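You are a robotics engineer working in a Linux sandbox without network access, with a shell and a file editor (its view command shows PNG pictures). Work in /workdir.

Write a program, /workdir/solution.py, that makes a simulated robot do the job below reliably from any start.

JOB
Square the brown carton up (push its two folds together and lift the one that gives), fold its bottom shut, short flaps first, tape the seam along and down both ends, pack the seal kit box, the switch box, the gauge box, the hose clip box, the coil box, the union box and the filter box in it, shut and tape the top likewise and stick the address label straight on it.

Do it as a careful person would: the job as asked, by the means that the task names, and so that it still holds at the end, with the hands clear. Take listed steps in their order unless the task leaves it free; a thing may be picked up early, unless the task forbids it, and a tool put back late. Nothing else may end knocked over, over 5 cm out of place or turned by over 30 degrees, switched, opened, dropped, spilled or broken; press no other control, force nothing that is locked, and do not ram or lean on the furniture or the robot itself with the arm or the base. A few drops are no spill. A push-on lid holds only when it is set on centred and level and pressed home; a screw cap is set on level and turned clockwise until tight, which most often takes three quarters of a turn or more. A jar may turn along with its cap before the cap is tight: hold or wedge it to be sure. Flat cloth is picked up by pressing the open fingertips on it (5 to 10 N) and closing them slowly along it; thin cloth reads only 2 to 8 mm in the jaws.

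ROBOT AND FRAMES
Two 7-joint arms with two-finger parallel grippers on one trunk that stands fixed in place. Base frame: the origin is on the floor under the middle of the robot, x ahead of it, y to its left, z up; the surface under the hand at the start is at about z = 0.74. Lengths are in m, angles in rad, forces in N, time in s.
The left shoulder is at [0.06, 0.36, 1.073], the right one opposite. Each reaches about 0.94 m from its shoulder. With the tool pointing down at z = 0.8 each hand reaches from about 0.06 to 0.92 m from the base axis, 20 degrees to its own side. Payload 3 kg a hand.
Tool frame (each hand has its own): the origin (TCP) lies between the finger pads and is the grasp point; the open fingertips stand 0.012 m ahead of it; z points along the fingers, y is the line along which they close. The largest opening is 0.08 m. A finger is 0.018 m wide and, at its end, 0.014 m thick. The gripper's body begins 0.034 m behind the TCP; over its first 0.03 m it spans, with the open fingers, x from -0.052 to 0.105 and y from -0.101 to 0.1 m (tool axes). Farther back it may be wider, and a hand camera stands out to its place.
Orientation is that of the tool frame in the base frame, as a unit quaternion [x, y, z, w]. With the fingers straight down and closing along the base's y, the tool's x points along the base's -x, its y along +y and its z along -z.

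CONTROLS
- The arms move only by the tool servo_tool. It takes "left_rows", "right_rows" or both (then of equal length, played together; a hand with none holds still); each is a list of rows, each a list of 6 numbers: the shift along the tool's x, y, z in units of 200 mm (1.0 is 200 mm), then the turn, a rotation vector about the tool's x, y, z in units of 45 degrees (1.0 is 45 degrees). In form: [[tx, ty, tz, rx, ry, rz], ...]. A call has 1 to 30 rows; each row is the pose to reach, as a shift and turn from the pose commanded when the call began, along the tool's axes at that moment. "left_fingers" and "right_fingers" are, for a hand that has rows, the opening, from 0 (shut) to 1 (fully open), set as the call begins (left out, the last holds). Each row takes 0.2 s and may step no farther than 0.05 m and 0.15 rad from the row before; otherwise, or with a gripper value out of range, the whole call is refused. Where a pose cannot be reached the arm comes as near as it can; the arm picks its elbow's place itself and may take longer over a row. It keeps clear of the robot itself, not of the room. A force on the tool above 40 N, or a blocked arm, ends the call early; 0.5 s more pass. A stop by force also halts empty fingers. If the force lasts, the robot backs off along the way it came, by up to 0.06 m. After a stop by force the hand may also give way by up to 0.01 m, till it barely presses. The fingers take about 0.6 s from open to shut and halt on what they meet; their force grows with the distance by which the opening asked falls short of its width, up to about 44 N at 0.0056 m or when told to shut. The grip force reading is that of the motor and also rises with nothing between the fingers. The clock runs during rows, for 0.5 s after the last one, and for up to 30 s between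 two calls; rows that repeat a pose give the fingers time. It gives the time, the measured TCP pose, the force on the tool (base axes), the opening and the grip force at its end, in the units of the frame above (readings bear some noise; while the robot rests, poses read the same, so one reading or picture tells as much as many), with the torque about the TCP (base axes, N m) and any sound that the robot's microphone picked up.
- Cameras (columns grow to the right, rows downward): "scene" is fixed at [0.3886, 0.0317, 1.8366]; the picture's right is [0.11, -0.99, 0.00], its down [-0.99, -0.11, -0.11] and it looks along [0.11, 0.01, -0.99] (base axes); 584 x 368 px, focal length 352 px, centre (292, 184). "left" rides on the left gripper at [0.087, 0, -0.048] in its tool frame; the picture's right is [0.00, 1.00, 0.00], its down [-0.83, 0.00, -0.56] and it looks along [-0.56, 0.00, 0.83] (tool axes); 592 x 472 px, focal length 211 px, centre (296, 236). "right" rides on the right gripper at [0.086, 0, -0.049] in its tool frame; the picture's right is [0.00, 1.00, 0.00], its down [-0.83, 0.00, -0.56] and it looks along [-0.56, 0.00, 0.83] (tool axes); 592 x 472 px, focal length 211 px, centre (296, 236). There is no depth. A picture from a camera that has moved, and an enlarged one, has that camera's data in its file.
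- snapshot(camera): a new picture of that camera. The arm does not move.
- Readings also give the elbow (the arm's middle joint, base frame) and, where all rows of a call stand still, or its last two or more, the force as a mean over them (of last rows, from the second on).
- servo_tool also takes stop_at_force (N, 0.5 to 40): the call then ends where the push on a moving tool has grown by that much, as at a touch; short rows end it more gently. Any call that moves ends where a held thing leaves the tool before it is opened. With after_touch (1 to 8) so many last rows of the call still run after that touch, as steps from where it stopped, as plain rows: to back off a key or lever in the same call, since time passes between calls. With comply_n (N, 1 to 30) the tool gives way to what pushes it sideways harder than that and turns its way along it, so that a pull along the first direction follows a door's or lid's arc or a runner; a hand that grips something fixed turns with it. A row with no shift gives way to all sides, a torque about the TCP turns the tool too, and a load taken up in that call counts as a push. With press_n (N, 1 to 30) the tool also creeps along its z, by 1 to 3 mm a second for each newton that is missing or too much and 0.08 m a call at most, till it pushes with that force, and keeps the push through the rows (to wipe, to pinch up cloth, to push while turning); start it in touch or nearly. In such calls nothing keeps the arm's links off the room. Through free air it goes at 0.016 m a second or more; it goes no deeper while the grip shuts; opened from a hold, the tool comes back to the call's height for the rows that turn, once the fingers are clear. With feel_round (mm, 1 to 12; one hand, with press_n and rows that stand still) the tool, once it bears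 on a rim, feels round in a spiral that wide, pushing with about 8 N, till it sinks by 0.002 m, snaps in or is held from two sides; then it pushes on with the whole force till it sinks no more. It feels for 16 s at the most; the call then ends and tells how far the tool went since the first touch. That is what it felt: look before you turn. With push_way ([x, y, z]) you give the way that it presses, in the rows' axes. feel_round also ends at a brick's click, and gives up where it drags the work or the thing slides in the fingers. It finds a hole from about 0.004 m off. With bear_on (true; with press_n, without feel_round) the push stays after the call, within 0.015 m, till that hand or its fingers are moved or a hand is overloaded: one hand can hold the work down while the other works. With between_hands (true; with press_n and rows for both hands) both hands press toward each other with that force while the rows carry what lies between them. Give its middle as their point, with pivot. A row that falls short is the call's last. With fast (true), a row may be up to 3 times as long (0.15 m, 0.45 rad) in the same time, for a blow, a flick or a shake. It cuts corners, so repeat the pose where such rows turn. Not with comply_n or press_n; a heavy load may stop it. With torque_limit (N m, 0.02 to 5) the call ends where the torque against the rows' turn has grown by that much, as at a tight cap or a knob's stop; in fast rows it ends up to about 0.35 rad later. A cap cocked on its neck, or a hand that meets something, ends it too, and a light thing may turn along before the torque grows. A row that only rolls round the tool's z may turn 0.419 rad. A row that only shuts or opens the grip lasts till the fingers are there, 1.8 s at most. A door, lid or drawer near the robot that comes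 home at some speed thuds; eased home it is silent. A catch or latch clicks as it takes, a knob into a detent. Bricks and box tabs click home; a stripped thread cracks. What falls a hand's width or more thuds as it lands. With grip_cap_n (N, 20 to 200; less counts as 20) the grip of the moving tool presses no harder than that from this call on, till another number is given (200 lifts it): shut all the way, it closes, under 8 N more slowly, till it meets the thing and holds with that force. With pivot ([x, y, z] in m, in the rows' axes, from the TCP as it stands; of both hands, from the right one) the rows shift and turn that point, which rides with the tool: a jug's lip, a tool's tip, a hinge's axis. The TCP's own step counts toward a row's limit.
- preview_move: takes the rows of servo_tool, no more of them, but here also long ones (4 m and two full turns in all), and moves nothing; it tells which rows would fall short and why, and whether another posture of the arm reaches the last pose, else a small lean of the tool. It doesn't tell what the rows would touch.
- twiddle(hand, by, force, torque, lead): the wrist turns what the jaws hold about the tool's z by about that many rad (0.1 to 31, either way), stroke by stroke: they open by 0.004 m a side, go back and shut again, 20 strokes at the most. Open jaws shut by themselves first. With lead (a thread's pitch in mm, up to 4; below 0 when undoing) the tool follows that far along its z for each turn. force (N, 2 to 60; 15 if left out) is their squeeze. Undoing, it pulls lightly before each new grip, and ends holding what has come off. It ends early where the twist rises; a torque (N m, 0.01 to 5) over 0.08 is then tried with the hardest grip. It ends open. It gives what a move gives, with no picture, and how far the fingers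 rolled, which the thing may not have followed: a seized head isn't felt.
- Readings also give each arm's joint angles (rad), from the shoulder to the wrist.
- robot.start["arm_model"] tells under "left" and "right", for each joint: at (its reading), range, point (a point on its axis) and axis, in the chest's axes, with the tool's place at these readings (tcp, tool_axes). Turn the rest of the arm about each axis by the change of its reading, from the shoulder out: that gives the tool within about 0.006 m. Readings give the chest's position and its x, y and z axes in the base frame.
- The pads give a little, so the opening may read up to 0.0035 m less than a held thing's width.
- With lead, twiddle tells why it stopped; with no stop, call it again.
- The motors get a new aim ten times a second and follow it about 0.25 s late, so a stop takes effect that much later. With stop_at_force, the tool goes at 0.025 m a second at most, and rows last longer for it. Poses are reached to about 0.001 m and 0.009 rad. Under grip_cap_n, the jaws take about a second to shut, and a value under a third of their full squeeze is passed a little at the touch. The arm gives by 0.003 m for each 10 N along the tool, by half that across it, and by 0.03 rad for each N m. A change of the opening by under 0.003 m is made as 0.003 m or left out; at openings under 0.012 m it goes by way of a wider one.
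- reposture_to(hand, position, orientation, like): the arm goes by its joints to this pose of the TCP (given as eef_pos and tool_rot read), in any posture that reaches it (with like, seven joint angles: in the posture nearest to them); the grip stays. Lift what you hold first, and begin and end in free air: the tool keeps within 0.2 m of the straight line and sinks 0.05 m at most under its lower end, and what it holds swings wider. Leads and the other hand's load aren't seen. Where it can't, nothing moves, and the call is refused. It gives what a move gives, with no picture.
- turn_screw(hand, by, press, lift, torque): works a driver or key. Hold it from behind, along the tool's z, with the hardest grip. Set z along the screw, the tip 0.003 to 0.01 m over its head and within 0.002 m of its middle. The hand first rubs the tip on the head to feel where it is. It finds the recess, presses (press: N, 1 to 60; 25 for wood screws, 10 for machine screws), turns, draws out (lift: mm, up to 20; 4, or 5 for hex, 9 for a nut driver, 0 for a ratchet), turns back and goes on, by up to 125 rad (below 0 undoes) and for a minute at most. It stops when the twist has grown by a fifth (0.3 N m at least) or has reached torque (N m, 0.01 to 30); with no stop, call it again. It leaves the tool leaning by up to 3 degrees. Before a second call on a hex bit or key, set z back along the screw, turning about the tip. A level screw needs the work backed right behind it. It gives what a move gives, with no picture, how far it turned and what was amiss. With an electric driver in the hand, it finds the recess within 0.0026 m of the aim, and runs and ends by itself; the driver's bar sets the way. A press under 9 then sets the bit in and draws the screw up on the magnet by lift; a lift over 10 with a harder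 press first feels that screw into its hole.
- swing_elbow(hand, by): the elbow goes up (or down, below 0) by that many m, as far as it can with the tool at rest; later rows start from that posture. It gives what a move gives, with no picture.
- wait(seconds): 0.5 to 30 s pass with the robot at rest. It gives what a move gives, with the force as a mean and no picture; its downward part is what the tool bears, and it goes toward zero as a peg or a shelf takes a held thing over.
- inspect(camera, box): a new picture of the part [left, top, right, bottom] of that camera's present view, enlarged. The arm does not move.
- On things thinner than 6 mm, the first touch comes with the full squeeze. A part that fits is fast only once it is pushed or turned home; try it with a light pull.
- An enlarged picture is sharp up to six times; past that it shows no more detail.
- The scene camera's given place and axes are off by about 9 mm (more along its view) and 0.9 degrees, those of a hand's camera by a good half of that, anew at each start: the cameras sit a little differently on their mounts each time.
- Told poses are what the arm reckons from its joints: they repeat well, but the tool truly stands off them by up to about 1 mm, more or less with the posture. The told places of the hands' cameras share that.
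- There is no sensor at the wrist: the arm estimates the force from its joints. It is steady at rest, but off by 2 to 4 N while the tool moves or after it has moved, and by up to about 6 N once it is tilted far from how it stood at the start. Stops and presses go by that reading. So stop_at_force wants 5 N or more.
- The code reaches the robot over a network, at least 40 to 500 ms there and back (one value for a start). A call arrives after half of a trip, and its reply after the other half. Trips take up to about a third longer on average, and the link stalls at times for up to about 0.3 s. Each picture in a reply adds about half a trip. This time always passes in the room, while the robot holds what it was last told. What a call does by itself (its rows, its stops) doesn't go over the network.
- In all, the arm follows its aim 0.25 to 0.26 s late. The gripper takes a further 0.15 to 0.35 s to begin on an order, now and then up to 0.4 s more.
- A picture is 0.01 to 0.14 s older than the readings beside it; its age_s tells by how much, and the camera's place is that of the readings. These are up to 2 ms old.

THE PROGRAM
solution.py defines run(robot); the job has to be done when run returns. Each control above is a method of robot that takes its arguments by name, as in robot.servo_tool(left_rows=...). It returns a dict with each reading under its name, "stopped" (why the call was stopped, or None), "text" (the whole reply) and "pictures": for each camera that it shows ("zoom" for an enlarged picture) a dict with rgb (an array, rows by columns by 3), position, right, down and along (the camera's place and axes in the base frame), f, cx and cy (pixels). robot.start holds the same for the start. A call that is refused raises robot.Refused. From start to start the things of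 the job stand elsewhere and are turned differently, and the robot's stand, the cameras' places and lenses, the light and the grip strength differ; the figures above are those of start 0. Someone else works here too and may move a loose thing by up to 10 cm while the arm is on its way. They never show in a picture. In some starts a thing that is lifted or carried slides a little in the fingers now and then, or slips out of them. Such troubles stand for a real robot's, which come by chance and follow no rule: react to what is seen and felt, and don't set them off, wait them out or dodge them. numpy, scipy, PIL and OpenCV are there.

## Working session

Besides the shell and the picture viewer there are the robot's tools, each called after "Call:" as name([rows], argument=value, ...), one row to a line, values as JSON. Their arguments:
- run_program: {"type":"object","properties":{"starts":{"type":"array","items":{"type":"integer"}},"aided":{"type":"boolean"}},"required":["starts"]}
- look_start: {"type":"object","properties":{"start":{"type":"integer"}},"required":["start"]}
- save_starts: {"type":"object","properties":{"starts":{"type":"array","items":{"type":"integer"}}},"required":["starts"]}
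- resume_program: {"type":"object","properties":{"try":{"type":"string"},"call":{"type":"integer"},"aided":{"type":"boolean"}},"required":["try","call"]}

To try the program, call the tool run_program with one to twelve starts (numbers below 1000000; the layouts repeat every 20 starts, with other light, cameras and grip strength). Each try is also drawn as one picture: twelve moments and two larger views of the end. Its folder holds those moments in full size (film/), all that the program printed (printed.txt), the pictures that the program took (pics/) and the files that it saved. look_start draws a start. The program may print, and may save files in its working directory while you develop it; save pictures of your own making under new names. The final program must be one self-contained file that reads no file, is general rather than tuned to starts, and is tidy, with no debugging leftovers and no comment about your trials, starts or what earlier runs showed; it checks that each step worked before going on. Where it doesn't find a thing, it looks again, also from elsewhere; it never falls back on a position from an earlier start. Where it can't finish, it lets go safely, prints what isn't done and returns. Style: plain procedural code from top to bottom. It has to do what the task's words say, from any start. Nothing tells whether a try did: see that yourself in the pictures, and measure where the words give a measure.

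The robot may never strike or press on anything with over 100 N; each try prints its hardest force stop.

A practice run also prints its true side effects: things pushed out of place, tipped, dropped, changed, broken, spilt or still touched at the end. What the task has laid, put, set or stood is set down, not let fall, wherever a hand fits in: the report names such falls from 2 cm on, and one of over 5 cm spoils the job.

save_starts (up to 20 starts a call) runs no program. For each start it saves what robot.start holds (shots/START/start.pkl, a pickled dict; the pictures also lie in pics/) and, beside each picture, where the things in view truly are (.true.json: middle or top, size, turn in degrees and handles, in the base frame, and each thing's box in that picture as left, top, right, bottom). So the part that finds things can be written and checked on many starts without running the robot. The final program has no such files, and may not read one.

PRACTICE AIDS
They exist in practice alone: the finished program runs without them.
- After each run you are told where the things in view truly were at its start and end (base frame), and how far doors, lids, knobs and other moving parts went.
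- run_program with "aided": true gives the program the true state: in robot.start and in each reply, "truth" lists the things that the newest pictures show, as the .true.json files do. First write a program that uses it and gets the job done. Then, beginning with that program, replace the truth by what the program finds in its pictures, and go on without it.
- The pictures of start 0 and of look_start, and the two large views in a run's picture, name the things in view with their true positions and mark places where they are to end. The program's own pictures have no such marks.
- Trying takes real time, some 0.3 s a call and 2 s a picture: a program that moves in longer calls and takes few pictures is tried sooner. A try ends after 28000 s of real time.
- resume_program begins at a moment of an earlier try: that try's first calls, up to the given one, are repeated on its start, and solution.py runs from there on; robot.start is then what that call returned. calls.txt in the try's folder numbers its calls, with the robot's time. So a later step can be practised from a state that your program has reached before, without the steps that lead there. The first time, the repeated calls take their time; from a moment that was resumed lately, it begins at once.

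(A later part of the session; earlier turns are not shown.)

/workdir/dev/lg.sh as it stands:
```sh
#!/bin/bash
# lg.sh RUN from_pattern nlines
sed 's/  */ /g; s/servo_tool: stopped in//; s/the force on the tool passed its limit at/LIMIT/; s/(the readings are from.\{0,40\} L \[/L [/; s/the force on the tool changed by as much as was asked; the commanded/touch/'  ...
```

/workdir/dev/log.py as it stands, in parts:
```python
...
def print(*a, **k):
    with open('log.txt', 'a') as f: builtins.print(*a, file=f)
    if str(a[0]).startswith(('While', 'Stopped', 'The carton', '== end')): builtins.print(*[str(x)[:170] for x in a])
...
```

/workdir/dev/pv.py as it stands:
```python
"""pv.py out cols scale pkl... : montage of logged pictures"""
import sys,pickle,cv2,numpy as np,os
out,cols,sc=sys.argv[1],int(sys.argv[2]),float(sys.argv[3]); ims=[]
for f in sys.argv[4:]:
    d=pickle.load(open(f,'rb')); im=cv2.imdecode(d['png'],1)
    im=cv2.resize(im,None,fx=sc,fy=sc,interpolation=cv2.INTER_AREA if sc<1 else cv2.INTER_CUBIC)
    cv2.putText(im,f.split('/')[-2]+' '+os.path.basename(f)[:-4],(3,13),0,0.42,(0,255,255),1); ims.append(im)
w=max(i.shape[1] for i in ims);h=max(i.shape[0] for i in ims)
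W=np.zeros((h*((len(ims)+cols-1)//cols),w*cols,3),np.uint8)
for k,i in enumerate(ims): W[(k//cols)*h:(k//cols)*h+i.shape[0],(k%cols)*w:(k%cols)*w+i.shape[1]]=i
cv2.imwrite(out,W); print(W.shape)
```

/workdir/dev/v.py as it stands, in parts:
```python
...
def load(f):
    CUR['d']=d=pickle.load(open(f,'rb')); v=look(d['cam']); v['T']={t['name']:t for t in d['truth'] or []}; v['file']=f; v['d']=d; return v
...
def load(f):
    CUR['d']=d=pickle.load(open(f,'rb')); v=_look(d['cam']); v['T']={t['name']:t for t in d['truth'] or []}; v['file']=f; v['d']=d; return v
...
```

Call:
run_program(starts=[26,28,29,33,35,36,37,47,58,59], aided=true)

```text
start 26: the program ran to its end; ended at 1079 s after 488 calls; force stops 0; side effects: none; picture: runs/109_start26/film.png
truly, at the start (base frame, m): brown carton middle [0.56, -0.015, 0.742], turned -90.0 degrees; seal kit box middle [0.486, 0.382, 0.752], turned 154.0 degrees; brown carton inside top [0.515, -0.015, 0.828], turned -90.0 degrees; switch box middle [0.606, 0.164, 0.754], turned -69.0 degrees; gauge box middle [0.777, 0.327, 0.758], turned 170.0 degrees; hose clip box middle [0.631, 0.281, 0.755], turned 81.0 degrees; coil box middle [0.767, 0.029, 0.76], turned 60.0 degrees; union box middle [0.738, 0.112, 0.753], turned 97.0 degrees; filter box middle [0.439, 0.289, 0.759], turned 90.0 degrees; address label middle [0.79, -0.3, 0.815], turned -90.0 degrees; brown carton back wall middle [0.56, -0.185, 0.752], turned to 178.0 degrees (shut 90.0, open 0.0); brown carton back bottom flap middle [0.466, -0.185, 0.752], turned to 0.0 degrees (shut 90.0, open 0.0); brown carton back top flap middle [0.654, -0.185, 0.752], turned to 0.0 degrees (shut 90.0, open 0.0); brown carton front bottom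 flap middle [0.466, -0.015, 0.742], turned to 0.0 degrees (shut 90.0, open 0.0); brown carton left wall middle [0.56, 0.02, 0.749], turned to 2.0 degrees (shut 90.0, open 0.0); brown carton left bottom flap middle [0.47, 0.02, 0.749], turned to 0.0 degrees (shut 90.0, open 0.0)
truly, at the end (base frame, m): brown carton middle [0.534, -0.167, 0.792], turned 165.0 degrees; address label middle [0.571, -0.04, 0.845], turned -104.0 degrees; brown carton front top flap middle [0.545, -0.125, 0.843], turned to 90.0 degrees (shut 90.0, open 0.0); brown carton right top flap middle [0.479, -0.062, 0.839], turned to 89.8 degrees (shut 90.0, open 0.0); brown carton back top flap middle [0.564, -0.04, 0.843], turned to 90.1 degrees (shut 90.0, open 0.0); brown carton right wall middle [0.437, -0.051, 0.792], turned to 89.0 degrees (shut 90.0, open 0.0); brown carton back wall middle [0.575, 0.002, 0.792], turned to 91.0 degrees (shut 90.0, open 0.0); blue tape gun middle [0.583, -0.448, 0.769], turned 6.0 degrees
truly, parts that move: brown carton back wall turns from 90 (shut) to 0 (open) degrees: 178 at the start, 45.3 to 178 on the way, 91 at the end; brown carton back bottom flap turns from 90 (shut) to 0 (open) degrees: 0 at the start, 0 to 90.3 on the way, 90 at the end; brown carton back top flap turns from 90 (shut) to 0 (open) degrees: 0 at the start, -0.5 to 90.3 on the way, 90.1 at the end; brown carton front bottom flap turns from 90 (shut) to 0 (open) degrees: 0 at the start, 0 to 90.3 on the way, 90 at the end; brown carton left wall turns from 90 (shut) to 0 (open) degrees: 2 at the start, 2 to 134.7 on the way, 89 at the end; brown carton left bottom flap turns from 90 (shut) to 0 (open) degrees: 0 at the start, 0 to 145.8 on the way, 89.7 at the end; brown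 carton front top flap turns from 90 (shut) to 0 (open) degrees: 0 at the start, -0.1 to 90.3 on the way, 90 at the end; brown carton left top flap turns from 90 (shut) to 0 (open) degrees: 0 at the start, 0 to 107.3 on the way, 89.8 at the end
The carton is packed, taped and labelled.
== end: call 488 t=1077

start 28: the program ran to its end; ended at 1082 s after 460 calls; force stops 0; side effects: none; picture: runs/109_start28/film.png
truly, at the start (base frame, m): brown carton middle [0.537, -0.026, 0.742], turned -102.0 degrees; seal kit box middle [0.461, 0.292, 0.752], turned -93.0 degrees; brown carton inside top [0.493, -0.017, 0.828], turned -102.0 degrees; switch box middle [0.456, 0.179, 0.754], turned -129.0 degrees; gauge box middle [0.656, 0.237, 0.758], turned 118.0 degrees; hose clip box middle [0.547, 0.16, 0.755], turned -55.0 degrees; coil box middle [0.556, 0.396, 0.76], turned -80.0 degrees; union box middle [0.713, 0.131, 0.753], turned -15.0 degrees; filter box middle [0.541, 0.257, 0.759], turned -127.0 degrees; address label middle [0.752, -0.283, 0.815], turned -82.0 degrees; brown carton back wall middle [0.501, -0.192, 0.752], turned to 178.0 degrees (shut 90.0, open 0.0); brown carton back top flap middle [0.592, -0.212, 0.752], turned to 0.0 degrees (shut 90.0, open 0.0); brown carton back bottom flap middle [0.409, -0.172, 0.752], turned to 0.0 degrees (shut 90.0, open 0.0); brown carton front top flap middle [0.629, -0.046, 0.742], turned to 0.0 degrees (shut 90.0, open 0.0); brown carton left wall middle [0.544, 0.008, 0.749], turned to 2.0 degrees (shut 90.0, open 0.0); brown carton left top flap middle [0.632, -0.011, 0.749], turned to 0.0 degrees (shut 90.0, open 0.0)
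truly, at the end (base frame, m): brown carton middle [0.535, -0.167, 0.792], turned 165.0 degrees; address label middle [0.575, -0.043, 0.845], turned -105.0 degrees; brown carton right top flap middle [0.481, -0.062, 0.839], turned to 89.8 degrees (shut 90.0, open 0.0); brown carton front top flap middle [0.546, -0.125, 0.843], turned to 90.0 degrees (shut 90.0, open 0.0); brown carton back top flap middle [0.568, -0.04, 0.843], turned to 90.1 degrees (shut 90.0, open 0.0); blue tape gun middle [0.535, -0.448, 0.769], turned 6.0 degrees; brown carton right wall middle [0.439, -0.051, 0.792], turned to 89.6 degrees (shut 90.0, open 0.0)
truly, parts that move: brown carton back wall turns from 90 (shut) to 0 (open) degrees: 178 at the start, 45.1 to 178 on the way, 90.4 at the end; brown carton back top flap turns from 90 (shut) to 0 (open) degrees: 0 at the start, -0.5 to 90.3 on the way, 90.1 at the end; brown carton back bottom flap turns from 90 (shut) to 0 (open) degrees: 0 at the start, 0 to 90.3 on the way, 90 at the end; brown carton front top flap turns from 90 (shut) to 0 (open) degrees: 0 at the start, -0.3 to 90.3 on the way, 90 at the end; brown carton left wall turns from 90 (shut) to 0 (open) degrees: 2 at the start, 2 to 90.4 on the way, 89.6 at the end; brown carton left top flap turns from 90 (shut) to 0 (open) degrees: 0 at the start, 0 to 107.3 on the way, 89.8 at the end; brown carton front bottom flap turns from 90 (shut) to 0 (open) degrees: 0 at the start, 0 to 90.3 on the way, 90 at the end; brown carton left bottom flap turns from 90 (shut) to 0 (open) degrees: 0 at the start, 0 to 145.2 on the way, 89.7 at the end
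The carton is packed, taped and labelled.
== end: call 460 t=1079

start 29: the program ran to its end; ended at 1066 s after 462 calls; force stops 0; side effects: none; picture: runs/109_start29/film.png
truly, at the start (base frame, m): brown carton middle [0.557, -0.121, 0.742], turned -101.0 degrees; seal kit box middle [0.653, 0.191, 0.752], turned 39.0 degrees; brown carton inside top [0.513, -0.112, 0.828], turned -101.0 degrees; switch box middle [0.478, 0.104, 0.754], turned 164.0 degrees; gauge box middle [0.766, 0.203, 0.758], turned 38.0 degrees; hose clip box middle [0.727, 0.046, 0.755], turned -37.0 degrees; coil box middle [0.704, 0.328, 0.76], turned -95.0 degrees; union box middle [0.633, 0.076, 0.753], turned 42.0 degrees; filter box middle [0.462, 0.199, 0.759], turned 154.0 degrees; address label middle [0.821, -0.401, 0.815], turned -115.0 degrees; brown carton back wall middle [0.523, -0.288, 0.752], turned to 178.0 degrees (shut 90.0, open 0.0); brown carton left wall middle [0.564, -0.087, 0.749], turned to 2.0 degrees (shut 90.0, open 0.0); brown carton front bottom flap middle [0.465, -0.103, 0.742], turned to 0.0 degrees (shut 90.0, open 0.0); brown carton back bottom flap middle [0.431, -0.269, 0.752], turned to 0.0 degrees (shut 90.0, open 0.0); brown carton left bottom flap middle [0.476, -0.069, 0.749], turned to 0.0 degrees (shut 90.0, open 0.0); brown carton front top flap middle [0.649, -0.14, 0.742], turned to 0.0 degrees (shut 90.0, open 0.0)
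truly, at the end (base frame, m): brown carton middle [0.531, -0.167, 0.792], turned 165.0 degrees; address label middle [0.569, -0.041, 0.845], turned -104.0 degrees; brown carton front top flap middle [0.542, -0.125, 0.843], turned to 90.0 degrees (shut 90.0, open 0.0); brown carton right top flap middle [0.477, -0.063, 0.839], turned to 89.8 degrees (shut 90.0, open 0.0); brown carton back top flap middle [0.564, -0.041, 0.843], turned to 90.0 degrees (shut 90.0, open 0.0); brown carton right wall middle [0.435, -0.052, 0.792], turned to 89.9 degrees (shut 90.0, open 0.0); brown carton back wall middle [0.575, 0.001, 0.792], turned to 90.1 degrees (shut 90.0, open 0.0)
truly, parts that move: brown carton back wall turns from 90 (shut) to 0 (open) degrees: 178 at the start, 45 to 178 on the way, 90.1 at the end; brown carton left wall turns from 90 (shut) to 0 (open) degrees: 2 at the start, 2 to 90.9 on the way, 89.9 at the end; brown carton front bottom flap turns from 90 (shut) to 0 (open) degrees: 0 at the start, -0.1 to 90.3 on the way, 90 at the end; brown carton back bottom flap turns from 90 (shut) to 0 (open) degrees: 0 at the start, 0 to 90.3 on the way, 90 at the end; brown carton left bottom flap turns from 90 (shut) to 0 (open) degrees: 0 at the start, 0 to 147.1 on the way, 89.7 at the end; brown carton front top flap turns from 90 (shut) to 0 (open) degrees: 0 at the start, -0.6 to 90.3 on the way, 90 at the end; brown carton back top flap turns from 90 (shut) to 0 (open) degrees: 0 at the start, -0.2 to 90.3 on the way, 90 at the end; brown carton right bottom flap turns from 90 (shut) to 0 (open) degrees: -0 at the start, -0 to 147.7 on the way, 89.7 at the end
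The carton is packed, taped and labelled.
== end: call 462 t=1064

start 33: the program ran to its end; ended at 1084 s after 524 calls; force stops 0; side effects: none; picture: runs/109_start33/film.png
truly, at the start (base frame, m): brown carton middle [0.492, -0.05, 0.742], turned -104.0 degrees; seal kit box middle [0.313, 0.321, 0.752], turned 115.0 degrees; brown carton inside top [0.448, -0.04, 0.828], turned -104.0 degrees; switch box middle [0.413, 0.379, 0.754], turned -92.0 degrees; gauge box middle [0.579, 0.23, 0.758], turned -166.0 degrees; hose clip box middle [0.643, 0.134, 0.755], turned -8.0 degrees; coil box middle [0.523, 0.345, 0.76], turned 119.0 degrees; union box middle [0.494, 0.19, 0.753], turned -41.0 degrees; filter box middle [0.407, 0.272, 0.759], turned -123.0 degrees; address label middle [0.69, -0.3, 0.815], turned -90.0 degrees; label feeder middle [0.716, -0.3, 0.777], turned -90.0 degrees; brown carton front top flap middle [0.583, -0.073, 0.742], turned to 0.0 degrees (shut 90.0, open 0.0); brown carton left top flap middle [0.587, -0.038, 0.749], turned to 0.0 degrees (shut 90.0, open 0.0); brown carton back top flap middle [0.542, -0.238, 0.752], turned to 0.0 degrees (shut 90.0, open 0.0); leaflet middle [0.819, 0.04, 0.873], turned -90.0 degrees; brown carton left wall middle [0.5, -0.016, 0.749], turned to 2.0 degrees (shut 90.0, open 0.0)
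truly, at the end (base frame, m): brown carton middle [0.471, -0.124, 0.792], turned 165.0 degrees; address label middle [0.511, 0.001, 0.845], turned -105.0 degrees; brown carton right top flap middle [0.416, -0.019, 0.839], turned to 89.8 degrees (shut 90.0, open 0.0); brown carton back top flap middle [0.502, 0.003, 0.843], turned to 90.1 degrees (shut 90.0, open 0.0); brown carton back wall middle [0.512, 0.045, 0.792], turned to 90.8 degrees (shut 90.0, open 0.0); brown carton right wall middle [0.374, -0.009, 0.792], turned to 89.2 degrees (shut 90.0, open 0.0); blue tape gun middle [0.482, -0.456, 0.769], turned 5.0 degrees; brown carton front top flap middle [0.482, -0.082, 0.843], turned to 90.0 degrees (shut 90.0, open 0.0); brown carton left top flap middle [0.568, -0.06, 0.839], turned to 89.8 degrees (shut 90.0, open 0.0)
truly, parts that move: brown carton front top flap turns from 90 (shut) to 0 (open) degrees: 0 at the start, -1 to 90.3 on the way, 90 at the end; brown carton left top flap turns from 90 (shut) to 0 (open) degrees: 0 at the start, 0 to 106.7 on the way, 89.8 at the end; brown carton back top flap turns from 90 (shut) to 0 (open) degrees: 0 at the start, -0.3 to 90.3 on the way, 90.1 at the end; brown carton left wall turns from 90 (shut) to 0 (open) degrees: 2 at the start, 2 to 90.3 on the way, 89.2 at the end; brown carton back wall turns from 90 (shut) to 0 (open) degrees: 178 at the start, 45.9 to 178 on the way, 90.8 at the end; brown carton back bottom flap turns from 90 (shut) to 0 (open) degrees: 0 at the start, 0 to 90.3 on the way, 90 at the end; brown carton front bottom flap turns from 90 (shut) to 0 (open) degrees: 0 at the start, -0.3 to 90.3 on the way, 90 at the end; brown carton left bottom flap turns from 90 (shut) to 0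 (open) degrees: 0 at the start, 0 to 149.7 on the way, 89.7 at the end
While trying to square the carton up: the carton is no longer where it was seen.
The carton is packed, taped and labelled.
== end: call 524 t=1083

start 35: the program ran to its end; ended at 1248 s after 497 calls; force stops 0; side effects: none; picture: runs/109_start35/film.png
truly, at the start (base frame, m): brown carton middle [0.56, -0.115, 0.742], turned -90.0 degrees; seal kit box middle [0.443, 0.269, 0.752], turned -68.0 degrees; brown carton inside top [0.515, -0.115, 0.828], turned -90.0 degrees; switch box middle [0.666, 0.285, 0.754], turned -169.0 degrees; gauge box middle [0.53, 0.206, 0.758], turned 104.0 degrees; hose clip box middle [0.724, 0.108, 0.755], turned -52.0 degrees; coil box middle [0.743, 0.205, 0.76], turned 144.0 degrees; union box middle [0.534, 0.112, 0.753], turned -128.0 degrees; filter box middle [0.737, 0.017, 0.759], turned 18.0 degrees; address label middle [0.79, -0.4, 0.815], turned -90.0 degrees; brown carton back wall middle [0.56, -0.285, 0.752], turned to 178.0 degrees (shut 90.0, open 0.0); brown carton back bottom flap middle [0.466, -0.285, 0.752], turned to 0.0 degrees (shut 90.0, open 0.0); brown carton right wall middle [0.56, -0.32, 0.745], turned to 2.0 degrees (shut 90.0, open 0.0); brown carton back top flap middle [0.654, -0.285, 0.752], turned to 0.0 degrees (shut 90.0, open 0.0); brown carton front bottom flap middle [0.466, -0.115, 0.742], turned to 0.0 degrees (shut 90.0, open 0.0); brown carton left wall middle [0.56, -0.08, 0.749], turned to 2.0 degrees (shut 90.0, open 0.0)
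truly, at the end (base frame, m): brown carton middle [0.533, -0.166, 0.792], turned 166.0 degrees; address label middle [0.567, -0.04, 0.845], turned -104.0 degrees; brown carton front top flap middle [0.544, -0.124, 0.843], turned to 90.0 degrees (shut 90.0, open 0.0); brown carton right top flap middle [0.478, -0.062, 0.839], turned to 89.7 degrees (shut 90.0, open 0.0); brown carton back top flap middle [0.564, -0.039, 0.843], turned to 90.0 degrees (shut 90.0, open 0.0); brown carton right wall middle [0.436, -0.051, 0.792], turned to 89.5 degrees (shut 90.0, open 0.0); brown carton back wall middle [0.575, 0.003, 0.792], turned to 90.5 degrees (shut 90.0, open 0.0)
truly, parts that move: brown carton back wall turns from 90 (shut) to 0 (open) degrees: 178 at the start, 45.1 to 178 on the way, 90.5 at the end; brown carton back bottom flap turns from 90 (shut) to 0 (open) degrees: 0 at the start, 0 to 90.3 on the way, 90 at the end; brown carton right wall turns from 90 (shut) to 0 (open) degrees: 2 at the start, 2 to 134.9 on the way, 89.5 at the end; brown carton back top flap turns from 90 (shut) to 0 (open) degrees: 0 at the start, 0 to 90.3 on the way, 90 at the end; brown carton front bottom flap turns from 90 (shut) to 0 (open) degrees: 0 at the start, 0 to 90.3 on the way, 90 at the end; brown carton left wall turns from 90 (shut) to 0 (open) degrees: 2 at the start, 2 to 134.9 on the way, 89.5 at the end; brown carton front top flap turns from 90 (shut) to 0 (open) degrees: 0 at the start, -0.2 to 90.3 on the way, 90 at the end; brown carton left bottom flap turns from 90 (shut) to 0 (open) degrees: 0 at the start, 0 to 148.2 on the way, 89.7 at the end
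While trying to pack the gauge box: stopped in row 14 (left hand): the held thing left the tool; the commanded pose is now the measured one.
While trying to pack the coil box: stopped in row 11 (left hand): the held thing left the tool; the commanded pose is now the measured one.
The carton is packed, taped and labelled.
== end: call 497 t=1244

start 36: the program ran to its end; ended at 1135 s after 479 calls; force stops 0; side effects: none; picture: runs/109_start36/film.png
truly, at the start (base frame, m): brown carton middle [0.52, -0.071, 0.742], turned -90.0 degrees; seal kit box middle [0.429, 0.335, 0.752], turned 34.0 degrees; brown carton inside top [0.475, -0.071, 0.828], turned -90.0 degrees; switch box middle [0.646, 0.35, 0.754], turned -50.0 degrees; gauge box middle [0.64, 0.248, 0.758], turned 20.0 degrees; hose clip box middle [0.699, 0.091, 0.755], turned -137.0 degrees; coil box middle [0.589, 0.119, 0.76], turned 133.0 degrees; union box middle [0.393, 0.083, 0.753], turned -99.0 degrees; filter box middle [0.45, 0.213, 0.759], turned 176.0 degrees; address label middle [0.745, -0.258, 0.815], turned -104.0 degrees; brown carton back top flap middle [0.613, -0.241, 0.752], turned to 0.0 degrees (shut 90.0, open 0.0); label feeder middle [0.77, -0.264, 0.777], turned -104.0 degrees; brown carton back wall middle [0.52, -0.241, 0.752], turned to 178.0 degrees (shut 90.0, open 0.0); brown carton front top flap middle [0.614, -0.071, 0.742], turned to 0.0 degrees (shut 90.0, open 0.0); brown carton left top flap middle [0.61, -0.036, 0.749], turned to 0.0 degrees (shut 90.0, open 0.0); brown carton left wall middle [0.52, -0.036, 0.749], turned to 2.0 degrees (shut 90.0, open 0.0)
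truly, at the end (base frame, m): brown carton middle [0.534, -0.168, 0.792], turned 165.0 degrees; address label middle [0.568, -0.043, 0.845], turned -104.0 degrees; brown carton front top flap middle [0.545, -0.127, 0.843], turned to 90.0 degrees (shut 90.0, open 0.0); brown carton right top flap middle [0.479, -0.063, 0.839], turned to 89.7 degrees (shut 90.0, open 0.0); brown carton back top flap middle [0.564, -0.041, 0.843], turned to 90.0 degrees (shut 90.0, open 0.0); blue tape gun middle [0.533, -0.452, 0.769], turned 5.0 degrees; brown carton right wall middle [0.437, -0.053, 0.792], turned to 89.1 degrees (shut 90.0, open 0.0)
truly, parts that move: brown carton back top flap turns from 90 (shut) to 0 (open) degrees: 0 at the start, -0.6 to 90.3 on the way, 90 at the end; brown carton back wall turns from 90 (shut) to 0 (open) degrees: 178 at the start, 45.7 to 178 on the way, 90.9 at the end; brown carton front top flap turns from 90 (shut) to 0 (open) degrees: 0 at the start, -0.6 to 90.3 on the way, 90 at the end; brown carton left top flap turns from 90 (shut) to 0 (open) degrees: 0 at the start, 0 to 107.3 on the way, 89.7 at the end; brown carton left wall turns from 90 (shut) to 0 (open) degrees: 2 at the start, 2 to 90.5 on the way, 89.1 at the end; brown carton front bottom flap turns from 90 (shut) to 0 (open) degrees: 0 at the start, -1.1 to 90.3 on the way, 90 at the end; brown carton back bottom flap turns from 90 (shut) to 0 (open) degrees: 0 at the start, 0 to 90.3 on the way, 90 at the end; brown carton left bottom flap turns from 90 (shut) to 0 (open) degrees: 0 at the start, 0 to 146.6 on the way, 89.7 at the end
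While trying to pack the filter box: the fingers did not close on the filter box.
The carton is packed, taped and labelled.
== end: call 479 t=1132

start 37: the program ran to its end; ended at 1037 s after 460 calls; force stops 0; side effects: none; picture: runs/109_start37/film.png
truly, at the start (base frame, m): brown carton middle [0.61, 0.035, 0.742], turned -90.0 degrees; seal kit box middle [0.71, 0.217, 0.752], turned 53.0 degrees; brown carton inside top [0.565, 0.035, 0.828], turned -90.0 degrees; switch box middle [0.473, 0.342, 0.754], turned -73.0 degrees; gauge box middle [0.821, 0.351, 0.758], turned 105.0 degrees; hose clip box middle [0.666, 0.408, 0.755], turned -175.0 degrees; coil box middle [0.516, 0.426, 0.76], turned -20.0 degrees; union box middle [0.806, 0.107, 0.753], turned 50.0 degrees; filter box middle [0.621, 0.223, 0.759], turned -148.0 degrees; address label middle [0.84, -0.25, 0.815], turned -90.0 degrees; brown carton back top flap middle [0.704, -0.135, 0.752], turned to 0.0 degrees (shut 90.0, open 0.0); brown carton back wall middle [0.61, -0.135, 0.752], turned to 178.0 degrees (shut 90.0, open 0.0); brown carton back bottom flap middle [0.516, -0.135, 0.752], turned to 0.0 degrees (shut 90.0, open 0.0); brown carton front top flap middle [0.704, 0.035, 0.742], turned to 0.0 degrees (shut 90.0, open 0.0); brown carton left top flap middle [0.7, 0.07, 0.749], turned to 0.0 degrees (shut 90.0, open 0.0); brown carton left wall middle [0.61, 0.07, 0.749], turned to 2.0 degrees (shut 90.0, open 0.0)
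truly, at the end (base frame, m): brown carton middle [0.534, -0.168, 0.792], turned 165.0 degrees; address label middle [0.573, -0.043, 0.845], turned -105.0 degrees; brown carton front top flap middle [0.545, -0.126, 0.843], turned to 90.0 degrees (shut 90.0, open 0.0); brown carton back top flap middle [0.566, -0.041, 0.843], turned to 90.0 degrees (shut 90.0, open 0.0); brown carton right top flap middle [0.48, -0.063, 0.839], turned to 89.8 degrees (shut 90.0, open 0.0); brown carton back wall middle [0.578, 0.001, 0.792], turned to 90.5 degrees (shut 90.0, open 0.0); brown carton right wall middle [0.438, -0.052, 0.792], turned to 89.5 degrees (shut 90.0, open 0.0); brown carton left top flap middle [0.632, -0.104, 0.839], turned to 89.8 degrees (shut 90.0, open 0.0); blue tape gun middle [0.631, -0.401, 0.769], turned 6.0 degrees
truly, parts that move: brown carton back top flap turns from 90 (shut) to 0 (open) degrees: 0 at the start, -0.5 to 90.3 on the way, 90 at the end; brown carton back wall turns from 90 (shut) to 0 (open) degrees: 178 at the start, 45 to 178 on the way, 90.5 at the end; brown carton back bottom flap turns from 90 (shut) to 0 (open) degrees: 0 at the start, 0 to 90.3 on the way, 90 at the end; brown carton front top flap turns from 90 (shut) to 0 (open) degrees: 0 at the start, -0.4 to 90.3 on the way, 90 at the end; brown carton left top flap turns from 90 (shut) to 0 (open) degrees: 0 at the start, 0 to 106.4 on the way, 89.8 at the end; brown carton left wall turns from 90 (shut) to 0 (open) degrees: 2 at the start, 2 to 90.3 on the way, 89.5 at the end; brown carton front bottom flap turns from 90 (shut) to 0 (open) degrees: 0 at the start, -0.3 to 90.3 on the way, 90 at the end; brown carton left bottom flap turns from 90 (shut) to 0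 (open) degrees: 0 at the start, 0 to 146 on the way, 89.7 at the end
The carton is packed, taped and labelled.
== end: call 460 t=1035

start 47: the program ran to its end; ended at 1020 s after 475 calls; force stops 0; side effects: none; picture: runs/109_start47/film.png
truly, at the start (base frame, m): brown carton middle [0.61, 0.035, 0.742], turned -90.0 degrees; seal kit box middle [0.517, 0.361, 0.752], turned 54.0 degrees; brown carton inside top [0.565, 0.035, 0.828], turned -90.0 degrees; switch box middle [0.808, 0.252, 0.754], turned 173.0 degrees; gauge box middle [0.794, 0.349, 0.758], turned 11.0 degrees; hose clip box middle [0.794, 0.027, 0.755], turned -22.0 degrees; coil box middle [0.695, 0.207, 0.76], turned -157.0 degrees; union box middle [0.68, 0.434, 0.753], turned 171.0 degrees; filter box middle [0.552, 0.209, 0.759], turned -67.0 degrees; address label middle [0.84, -0.25, 0.815], turned -90.0 degrees; brown carton back bottom flap middle [0.516, -0.135, 0.752], turned to 0.0 degrees (shut 90.0, open 0.0); brown carton left bottom flap middle [0.52, 0.07, 0.749], turned to 0.0 degrees (shut 90.0, open 0.0); brown carton front bottom flap middle [0.516, 0.035, 0.742], turned to 0.0 degrees (shut 90.0, open 0.0); brown carton left wall middle [0.61, 0.07, 0.749], turned to 2.0 degrees (shut 90.0, open 0.0); brown carton back wall middle [0.61, -0.135, 0.752], turned to 178.0 degrees (shut 90.0, open 0.0); brown carton left top flap middle [0.7, 0.07, 0.749], turned to 0.0 degrees (shut 90.0, open 0.0)
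truly, at the end (base frame, m): brown carton middle [0.533, -0.167, 0.792], turned 165.0 degrees; address label middle [0.568, -0.041, 0.845], turned -105.0 degrees; brown carton front top flap middle [0.544, -0.125, 0.843], turned to 90.0 degrees (shut 90.0, open 0.0); brown carton back top flap middle [0.563, -0.04, 0.843], turned to 90.0 degrees (shut 90.0, open 0.0); brown carton right top flap middle [0.477, -0.062, 0.839], turned to 89.8 degrees (shut 90.0, open 0.0); brown carton back wall middle [0.574, 0.002, 0.792], turned to 91.1 degrees (shut 90.0, open 0.0); brown carton right wall middle [0.435, -0.051, 0.792], turned to 88.9 degrees (shut 90.0, open 0.0); blue tape gun middle [0.631, -0.402, 0.769], turned 5.0 degrees
truly, parts that move: brown carton back bottom flap turns from 90 (shut) to 0 (open) degrees: 0 at the start, 0 to 90.3 on the way, 90 at the end; brown carton left bottom flap turns from 90 (shut) to 0 (open) degrees: 0 at the start, 0 to 144.8 on the way, 89.7 at the end; brown carton front bottom flap turns from 90 (shut) to 0 (open) degrees: 0 at the start, -0.2 to 90.3 on the way, 90 at the end; brown carton left wall turns from 90 (shut) to 0 (open) degrees: 2 at the start, 2 to 91.1 on the way, 88.9 at the end; brown carton back wall turns from 90 (shut) to 0 (open) degrees: 178 at the start, 45 to 178 on the way, 91.1 at the end; brown carton left top flap turns from 90 (shut) to 0 (open) degrees: 0 at the start, 0 to 107.4 on the way, 89.8 at the end; brown carton back top flap turns from 90 (shut) to 0 (open) degrees: 0 at the start, -0.8 to 90.3 on the way, 90 at the end; brown carton front top flap turns from 90 (shut) to 0 (open) degrees: 0 at the start, 0 to 90.3 on the way, 90 at the end
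While trying to move the hose clip box aside: the fingers came down on something at the hose clip box.
The carton is packed, taped and labelled.
== end: call 475 t=1019

start 58: the program ran to its end; ended at 1152 s after 460 calls; force stops 0; side effects: none; picture: runs/109_start58/film.png
truly, at the start (base frame, m): brown carton middle [0.5, -0.057, 0.742], turned -96.0 degrees; seal kit box middle [0.43, 0.362, 0.752], turned -52.0 degrees; brown carton inside top [0.456, -0.052, 0.828], turned -96.0 degrees; switch box middle [0.697, 0.271, 0.754], turned 161.0 degrees; gauge box middle [0.734, 0.081, 0.758], turned -113.0 degrees; hose clip box middle [0.61, 0.151, 0.755], turned 104.0 degrees; coil box middle [0.606, 0.241, 0.76], turned -15.0 degrees; union box middle [0.518, 0.129, 0.753], turned 47.0 degrees; filter box middle [0.395, 0.247, 0.759], turned -141.0 degrees; address label middle [0.782, -0.317, 0.815], turned -102.0 degrees; brown carton back wall middle [0.483, -0.226, 0.752], turned to 178.0 degrees (shut 90.0, open 0.0); brown carton back top flap middle [0.576, -0.235, 0.752], turned to 0.0 degrees (shut 90.0, open 0.0); brown carton back bottom flap middle [0.39, -0.216, 0.752], turned to 0.0 degrees (shut 90.0, open 0.0); brown carton front top flap middle [0.594, -0.066, 0.742], turned to 0.0 degrees (shut 90.0, open 0.0); brown carton left top flap middle [0.594, -0.031, 0.749], turned to 0.0 degrees (shut 90.0, open 0.0); brown carton left wall middle [0.504, -0.022, 0.749], turned to 2.0 degrees (shut 90.0, open 0.0)
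truly, at the end (base frame, m): brown carton middle [0.533, -0.167, 0.792], turned 165.0 degrees; address label middle [0.573, -0.044, 0.845], turned -105.0 degrees; brown carton right top flap middle [0.479, -0.062, 0.839], turned to 89.8 degrees (shut 90.0, open 0.0); brown carton front top flap middle [0.545, -0.126, 0.843], turned to 90.0 degrees (shut 90.0, open 0.0); brown carton back top flap middle [0.565, -0.041, 0.843], turned to 90.1 degrees (shut 90.0, open 0.0); brown carton right wall middle [0.437, -0.051, 0.792], turned to 89.2 degrees (shut 90.0, open 0.0)
truly, parts that move: brown carton back wall turns from 90 (shut) to 0 (open) degrees: 178 at the start, 45.2 to 178 on the way, 90.8 at the end; brown carton back top flap turns from 90 (shut) to 0 (open) degrees: 0 at the start, 0 to 90.3 on the way, 90.1 at the end; brown carton back bottom flap turns from 90 (shut) to 0 (open) degrees: 0 at the start, 0 to 90.3 on the way, 90 at the end; brown carton front top flap turns from 90 (shut) to 0 (open) degrees: 0 at the start, -0.5 to 90.3 on the way, 90 at the end; brown carton left top flap turns from 90 (shut) to 0 (open) degrees: 0 at the start, 0 to 107.7 on the way, 89.8 at the end; brown carton left wall turns from 90 (shut) to 0 (open) degrees: 2 at the start, 2 to 90.9 on the way, 89.2 at the end; brown carton front bottom flap turns from 90 (shut) to 0 (open) degrees: 0 at the start, 0 to 90.3 on the way, 90 at the end; brown carton left bottom flap turns from 90 (shut) to 0 (open) degrees: 0 at the start, 0 to 148.6 on the way, 89.7 at the end
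The carton is packed, taped and labelled.
== end: call 460 t=1149

start 59: the program ran to its end; ended at 591 s after 240 calls; force stops 0; side effects: none; picture: runs/109_start59/film.png
truly, at the start (base frame, m): brown carton middle [0.56, -0.115, 0.742], turned -90.0 degrees; seal kit box middle [0.672, 0.067, 0.752], turned 10.0 degrees; brown carton inside top [0.515, -0.115, 0.828], turned -90.0 degrees; switch box middle [0.764, 0.155, 0.754], turned 130.0 degrees; gauge box middle [0.538, 0.081, 0.758], turned 50.0 degrees; hose clip box middle [0.768, -0.054, 0.755], turned 43.0 degrees; coil box middle [0.525, 0.282, 0.76], turned -58.0 degrees; union box middle [0.624, 0.231, 0.753], turned 87.0 degrees; filter box middle [0.393, 0.048, 0.759], turned -176.0 degrees; address label middle [0.79, -0.4, 0.815], turned -90.0 degrees; brown carton back top flap middle [0.654, -0.285, 0.752], turned to 0.0 degrees (shut 90.0, open 0.0); brown carton back wall middle [0.56, -0.285, 0.752], turned to 178.0 degrees (shut 90.0, open 0.0); brown carton right top flap middle [0.65, -0.32, 0.745], turned to -0.0 degrees (shut 90.0, open 0.0); brown carton right wall middle [0.56, -0.32, 0.745], turned to 2.0 degrees (shut 90.0, open 0.0); brown carton front top flap middle [0.654, -0.115, 0.742], turned to 0.0 degrees (shut 90.0, open 0.0); brown carton left wall middle [0.56, -0.08, 0.749], turned to 2.0 degrees (shut 90.0, open 0.0)
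truly, at the end (base frame, m): brown carton middle [0.508, -0.085, 0.876], turned -151.0 degrees; seal kit box middle [0.672, 0.067, 0.752], turned 10.0 degrees; brown carton inside top [0.55, -0.161, 0.921], turned -151.0 degrees; switch box middle [0.453, 0.195, 0.754], turned -170.0 degrees; gauge box middle [0.538, 0.081, 0.758], turned 50.0 degrees; hose clip box middle [0.62, 0.358, 0.755], turned 43.0 degrees; coil box middle [0.525, 0.282, 0.76], turned -58.0 degrees; union box middle [0.624, 0.231, 0.753], turned 87.0 degrees; filter box middle [0.393, 0.048, 0.759], turned -176.0 degrees; address label middle [0.79, -0.4, 0.815], turned -90.0 degrees; brown carton front bottom flap middle [0.529, -0.123, 0.927], turned to 90.2 degrees (shut 90.0, open 0.0); brown carton right bottom flap middle [0.481, -0.2, 0.923], turned to 90.0 degrees (shut 90.0, open 0.0); brown carton right wall middle [0.443, -0.221, 0.876], turned to 89.3 degrees (shut 90.0, open 0.0); brown carton back bottom flap middle [0.569, -0.2, 0.927], turned to 90.0 degrees (shut 90.0, open 0.0); brown carton left bottom flap middle [0.618, -0.123, 0.923], turned to 90.3 degrees (shut 90.0, open 0.0); brown carton back wall middle [0.59, -0.238, 0.876], turned to 90.7 degrees (shut 90.0, open 0.0)
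truly, parts that move: brown carton back top flap turns from 90 (shut) to 0 (open) degrees: 0 at the start, 0 to 1.1 on the way, 1.1 at the end; brown carton back wall turns from 90 (shut) to 0 (open) degrees: 178 at the start, 46.1 to 178 on the way, 90.7 at the end; brown carton right top flap turns from 90 (shut) to 0 (open) degrees: -0 at the start, -0 to -0 on the way, 0 at the end; brown carton right wall turns from 90 (shut) to 0 (open) degrees: 2 at the start, 2 to 133.9 on the way, 89.3 at the end; brown carton front top flap turns from 90 (shut) to 0 (open) degrees: 0 at the start, 0 to 0.5 on the way, 0.3 at the end; brown carton left wall turns from 90 (shut) to 0 (open) degrees: 2 at the start, 2 to 90.8 on the way, 89.3 at the end; brown carton left top flap turns from 90 (shut) to 0 (open) degrees: 0 at the start, 0 to 0 on the way, -0 at the end; brown carton front bottom flap turns from 90 (shut) to 0 (open) degrees: 0 at the start, 0 to 90.3 on the way, 90.2 at the end
While trying to tape the bottom: stopped in row 21 (right hand): the held thing left the tool; the commanded pose is now the measured one.
While trying to put the tape gun back: the tape gun is nowhere to be seen.
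While trying to put the tape gun back: the tape gun is nowhere to be seen.
While trying to put the tape gun back: the tape gun is nowhere to be seen.
While trying to put the tape gun back: the tape gun is nowhere to be seen.
While trying to put the tape gun back: the tape gun is nowhere to be seen.
Stopped: could not put the tape gun back. Not done: taping the bottom, turning the carton over, packing the boxes, folding the top shut, taping the top, sticking the labe
== end: call 240 t=591
```

```bash
cd /workdir; dev/lg.sh 109_start59 'stage 5' 12 200; ls runs/109_start59 | grep -E "^v(1[7-9]|2[01])" | tr '\n' ' '; python3 - <<'E'
import pickle,glob
for f in sorted(glob.glob('/workdir/runs/109_start59/v*.pkl'))[-30::6]:
    d=pickle.load(open(f,'rb')); print(f[-28:],[t for t in d['truth'] if 'gun' in t['name']])
E
```

```text
== stage 5 taping the bottom: call 131 t=349
 gun [ 0.489 -0.579 5.192] err [ 1.7 -1.1] 0.2
 grip 25.3 left q [1.03, 0.59, -0.117, 1.569, 0.079, 0.981, 1.382]
 call 152 t=395  row 5 (right hand): touch L [0.4755, -0.201, 0.9409] [1.1, 0.0, 1.5] R [0.6823, -0.0893, 1.1163] [0.0, -0.7, 0.6]
 call 165 t=448  row 21 (right hand): the held thing left the tool; the commanded pose is now the measured L [0.5319, -0.0875, 0.9434] [-1.9, 1.7, 2.4] R [0.5335, -0.5478, 0.8604] [0.3, -2.1, -0.9]
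 carton bottom up [ 0.55 -0.162 28.834] rack 89.3 [90. 90. 90. 85.] share 0.95 err [ 41.9 -76.8] -0.2
 tape True
Stopped: could not put the tape gun back. Not done: taping the bottom, turning the carton over, packing the boxes, folding the top shut, taping the top, sticking the label on.
== end: call 240 t=591
v173_seecarton_left.pkl v174_seecarton_right.pkl v175_seetape_left.pkl v176_seetape_right.pkl v178_seetape_left.pkl v181_seegun_right.pkl v183_seegun_right.pkl v185_seegun_right.pkl v187_seegun_right.pkl v189_seegun_right.pkl v193_seegun_right.pkl v195_seegun_right.pkl v197_seegun_right.pkl v199_seegun_right.pkl v201_seegun_right.pkl v205_seegun_right.pkl v207_seegun_right.pkl v209_seegun_right.pkl v211_seegun_right.pkl v213_seegun_right.pkl v217_seegun_right.pkl v219_seegun_right.pkl rt59/v173_seecarton_left.pkl []
tart59/v183_seegun_right.pkl [{'name': 'blue tape gun', 'centre': [0.525, -0.61, 0.786], 'size': [0.307, 0.125, 0.058], 'yaw': -15.0, 'tilt': 90, 'foot_top_z': [0.706, 0.865], 'handles': [[0.437, -0.587, 0.758]]}]
tart59/v197_seegun_right.pkl [{'name': 'blue tape gun', 'centre': [0.525, -0.61, 0.786], 'size': [0.307, 0.125, 0.058], 'yaw': -15.0, 'tilt': 90, 'foot_top_z': [0.706, 0.865], 'handles': [[0.437, -0.587, 0.758]]}]
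tart59/v211_seegun_right.pkl [{'name': 'blue tape gun', 'centre': [0.525, -0.61, 0.786], 'size': [0.307, 0.125, 0.058], 'yaw': -15.0, 'tilt': 90, 'foot_top_z': [0.706, 0.865], 'handles': [[0.437, -0.587, 0.758]]}]
tart59/v225_seegun_right.pkl []
```

```bash
cd /workdir; python3 dev/pv.py /tmp/a.png 2 1 runs/109_start59/v18{3,5}_*.pkl; grep -h "held thing left" runs/*/log.txt | grep " call " | grep "right hand" | sed 's/.*t=/t=/; s/servo.*R \[/R [/; s/\].*//' 
```

```text
(472, 1184, 3)
t=351 R [0.5922, -0.4977, 0.9335
t=448 R [0.5335, -0.5478, 0.8604
```

View /tmp/a.png

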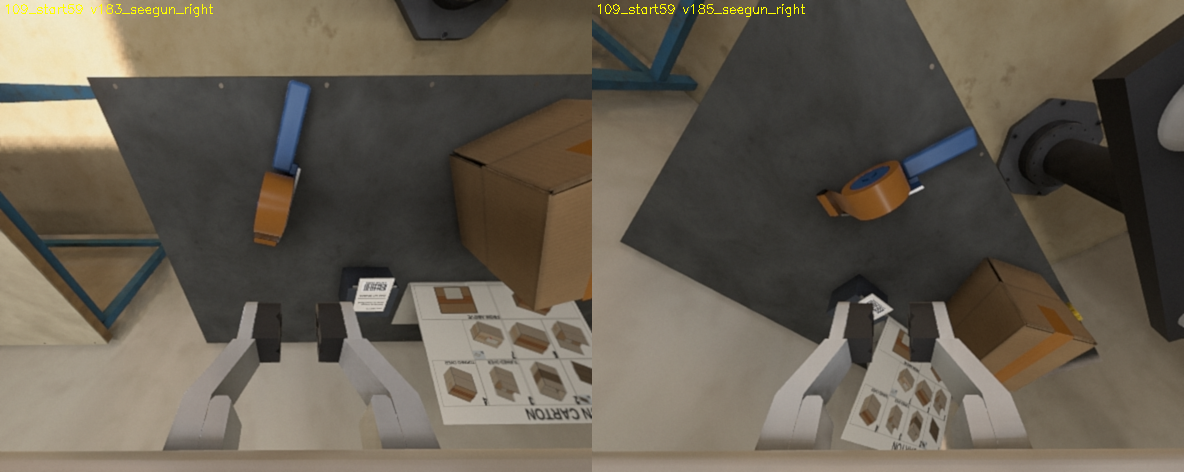

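```bash
cd /workdir; for d in runs/10[569]_start*; do awk '/ grip /{g=$2} /right hand.*changed by as much/{ if (match($0,/R \[[^]]*\]/)) {s=substr($0,RSTART+3,RLENGTH-4); split(s,a,", "); if (a[3]<0.85) printf "%d:%d ", g, (a[3]-0.767)*1000}}' $d/log.txt; done | tr ' ' '\n' | sort -n | tr '\n' ' '; echo; f=$(grep -l "right hand): the held thing left" runs/*/log.txt | head -1); echo $f; grep -A8 "right hand): the held thing left" $f | cut -c1-150; sed -n 160,166p runs/109_start59/calls.txt
```

```text
20:0 21:0 21:0 23:0 25:0 25:0 26:0 28:0 28:0 29:0 29:0 29:0 29:0 29:0 29:0 30:0 30:0 30:0 30:0 30:0 30:1 32:0 32:0 33:0 35:0 35:0 36:0 36:0 36:0 36:0 38:0 38:1 38:1 40:0 40:0 40:0 40:0 40:0 41:1 42:0 43:0 44:0 44:0 
runs/093_start15/log.txt
      call 157 t=351 servo_tool: stopped in row 7 (right hand): the held thing left the tool; the commanded pose is now the measured   L [0.4824, -0.2
While trying to tape the bottom: stopped in row 7 (right hand): the held thing left the tool; the commanded pose is now the measured one.
    carton bottom up [ 0.552 -0.18  30.334] rack 89.4 [90. 90. 90. 83.] share 0.90 err [ 42.1 -75.1] 0.3
     tape True
     gun [ 0.446 -0.565 14.473] err [-1.1  1.4] 0.5
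== stage 6 turning the carton over: call 185 t=395
    carton bottom up [ 0.498 -0.18   0.101] rack 89.2 [85. 90. 85. 84.] share 0.91 err [ -2.  -86.6] 0.1
    carton on end [ 0.499 -0.18   0.136] rack 90.6 [ 1. -2.  0.  1.] share 0.88 err [ -1.2 -86. ] 0.1
    carton upright [  0.499  -0.179 -26.222] rack 90.7 [-1. -0. -0.  1.] share 0.85 err [-38.9 -77. ] -0.2
== stage 7 packing the boxes: call 224 t=478
160 427.5 s servo_tool
161 430.0 s servo_tool
162 432.9 s servo_tool
163 439.7 s servo_tool
164 442.6 s servo_tool
165 448.1 s servo_tool
166 450.6 s wait
```

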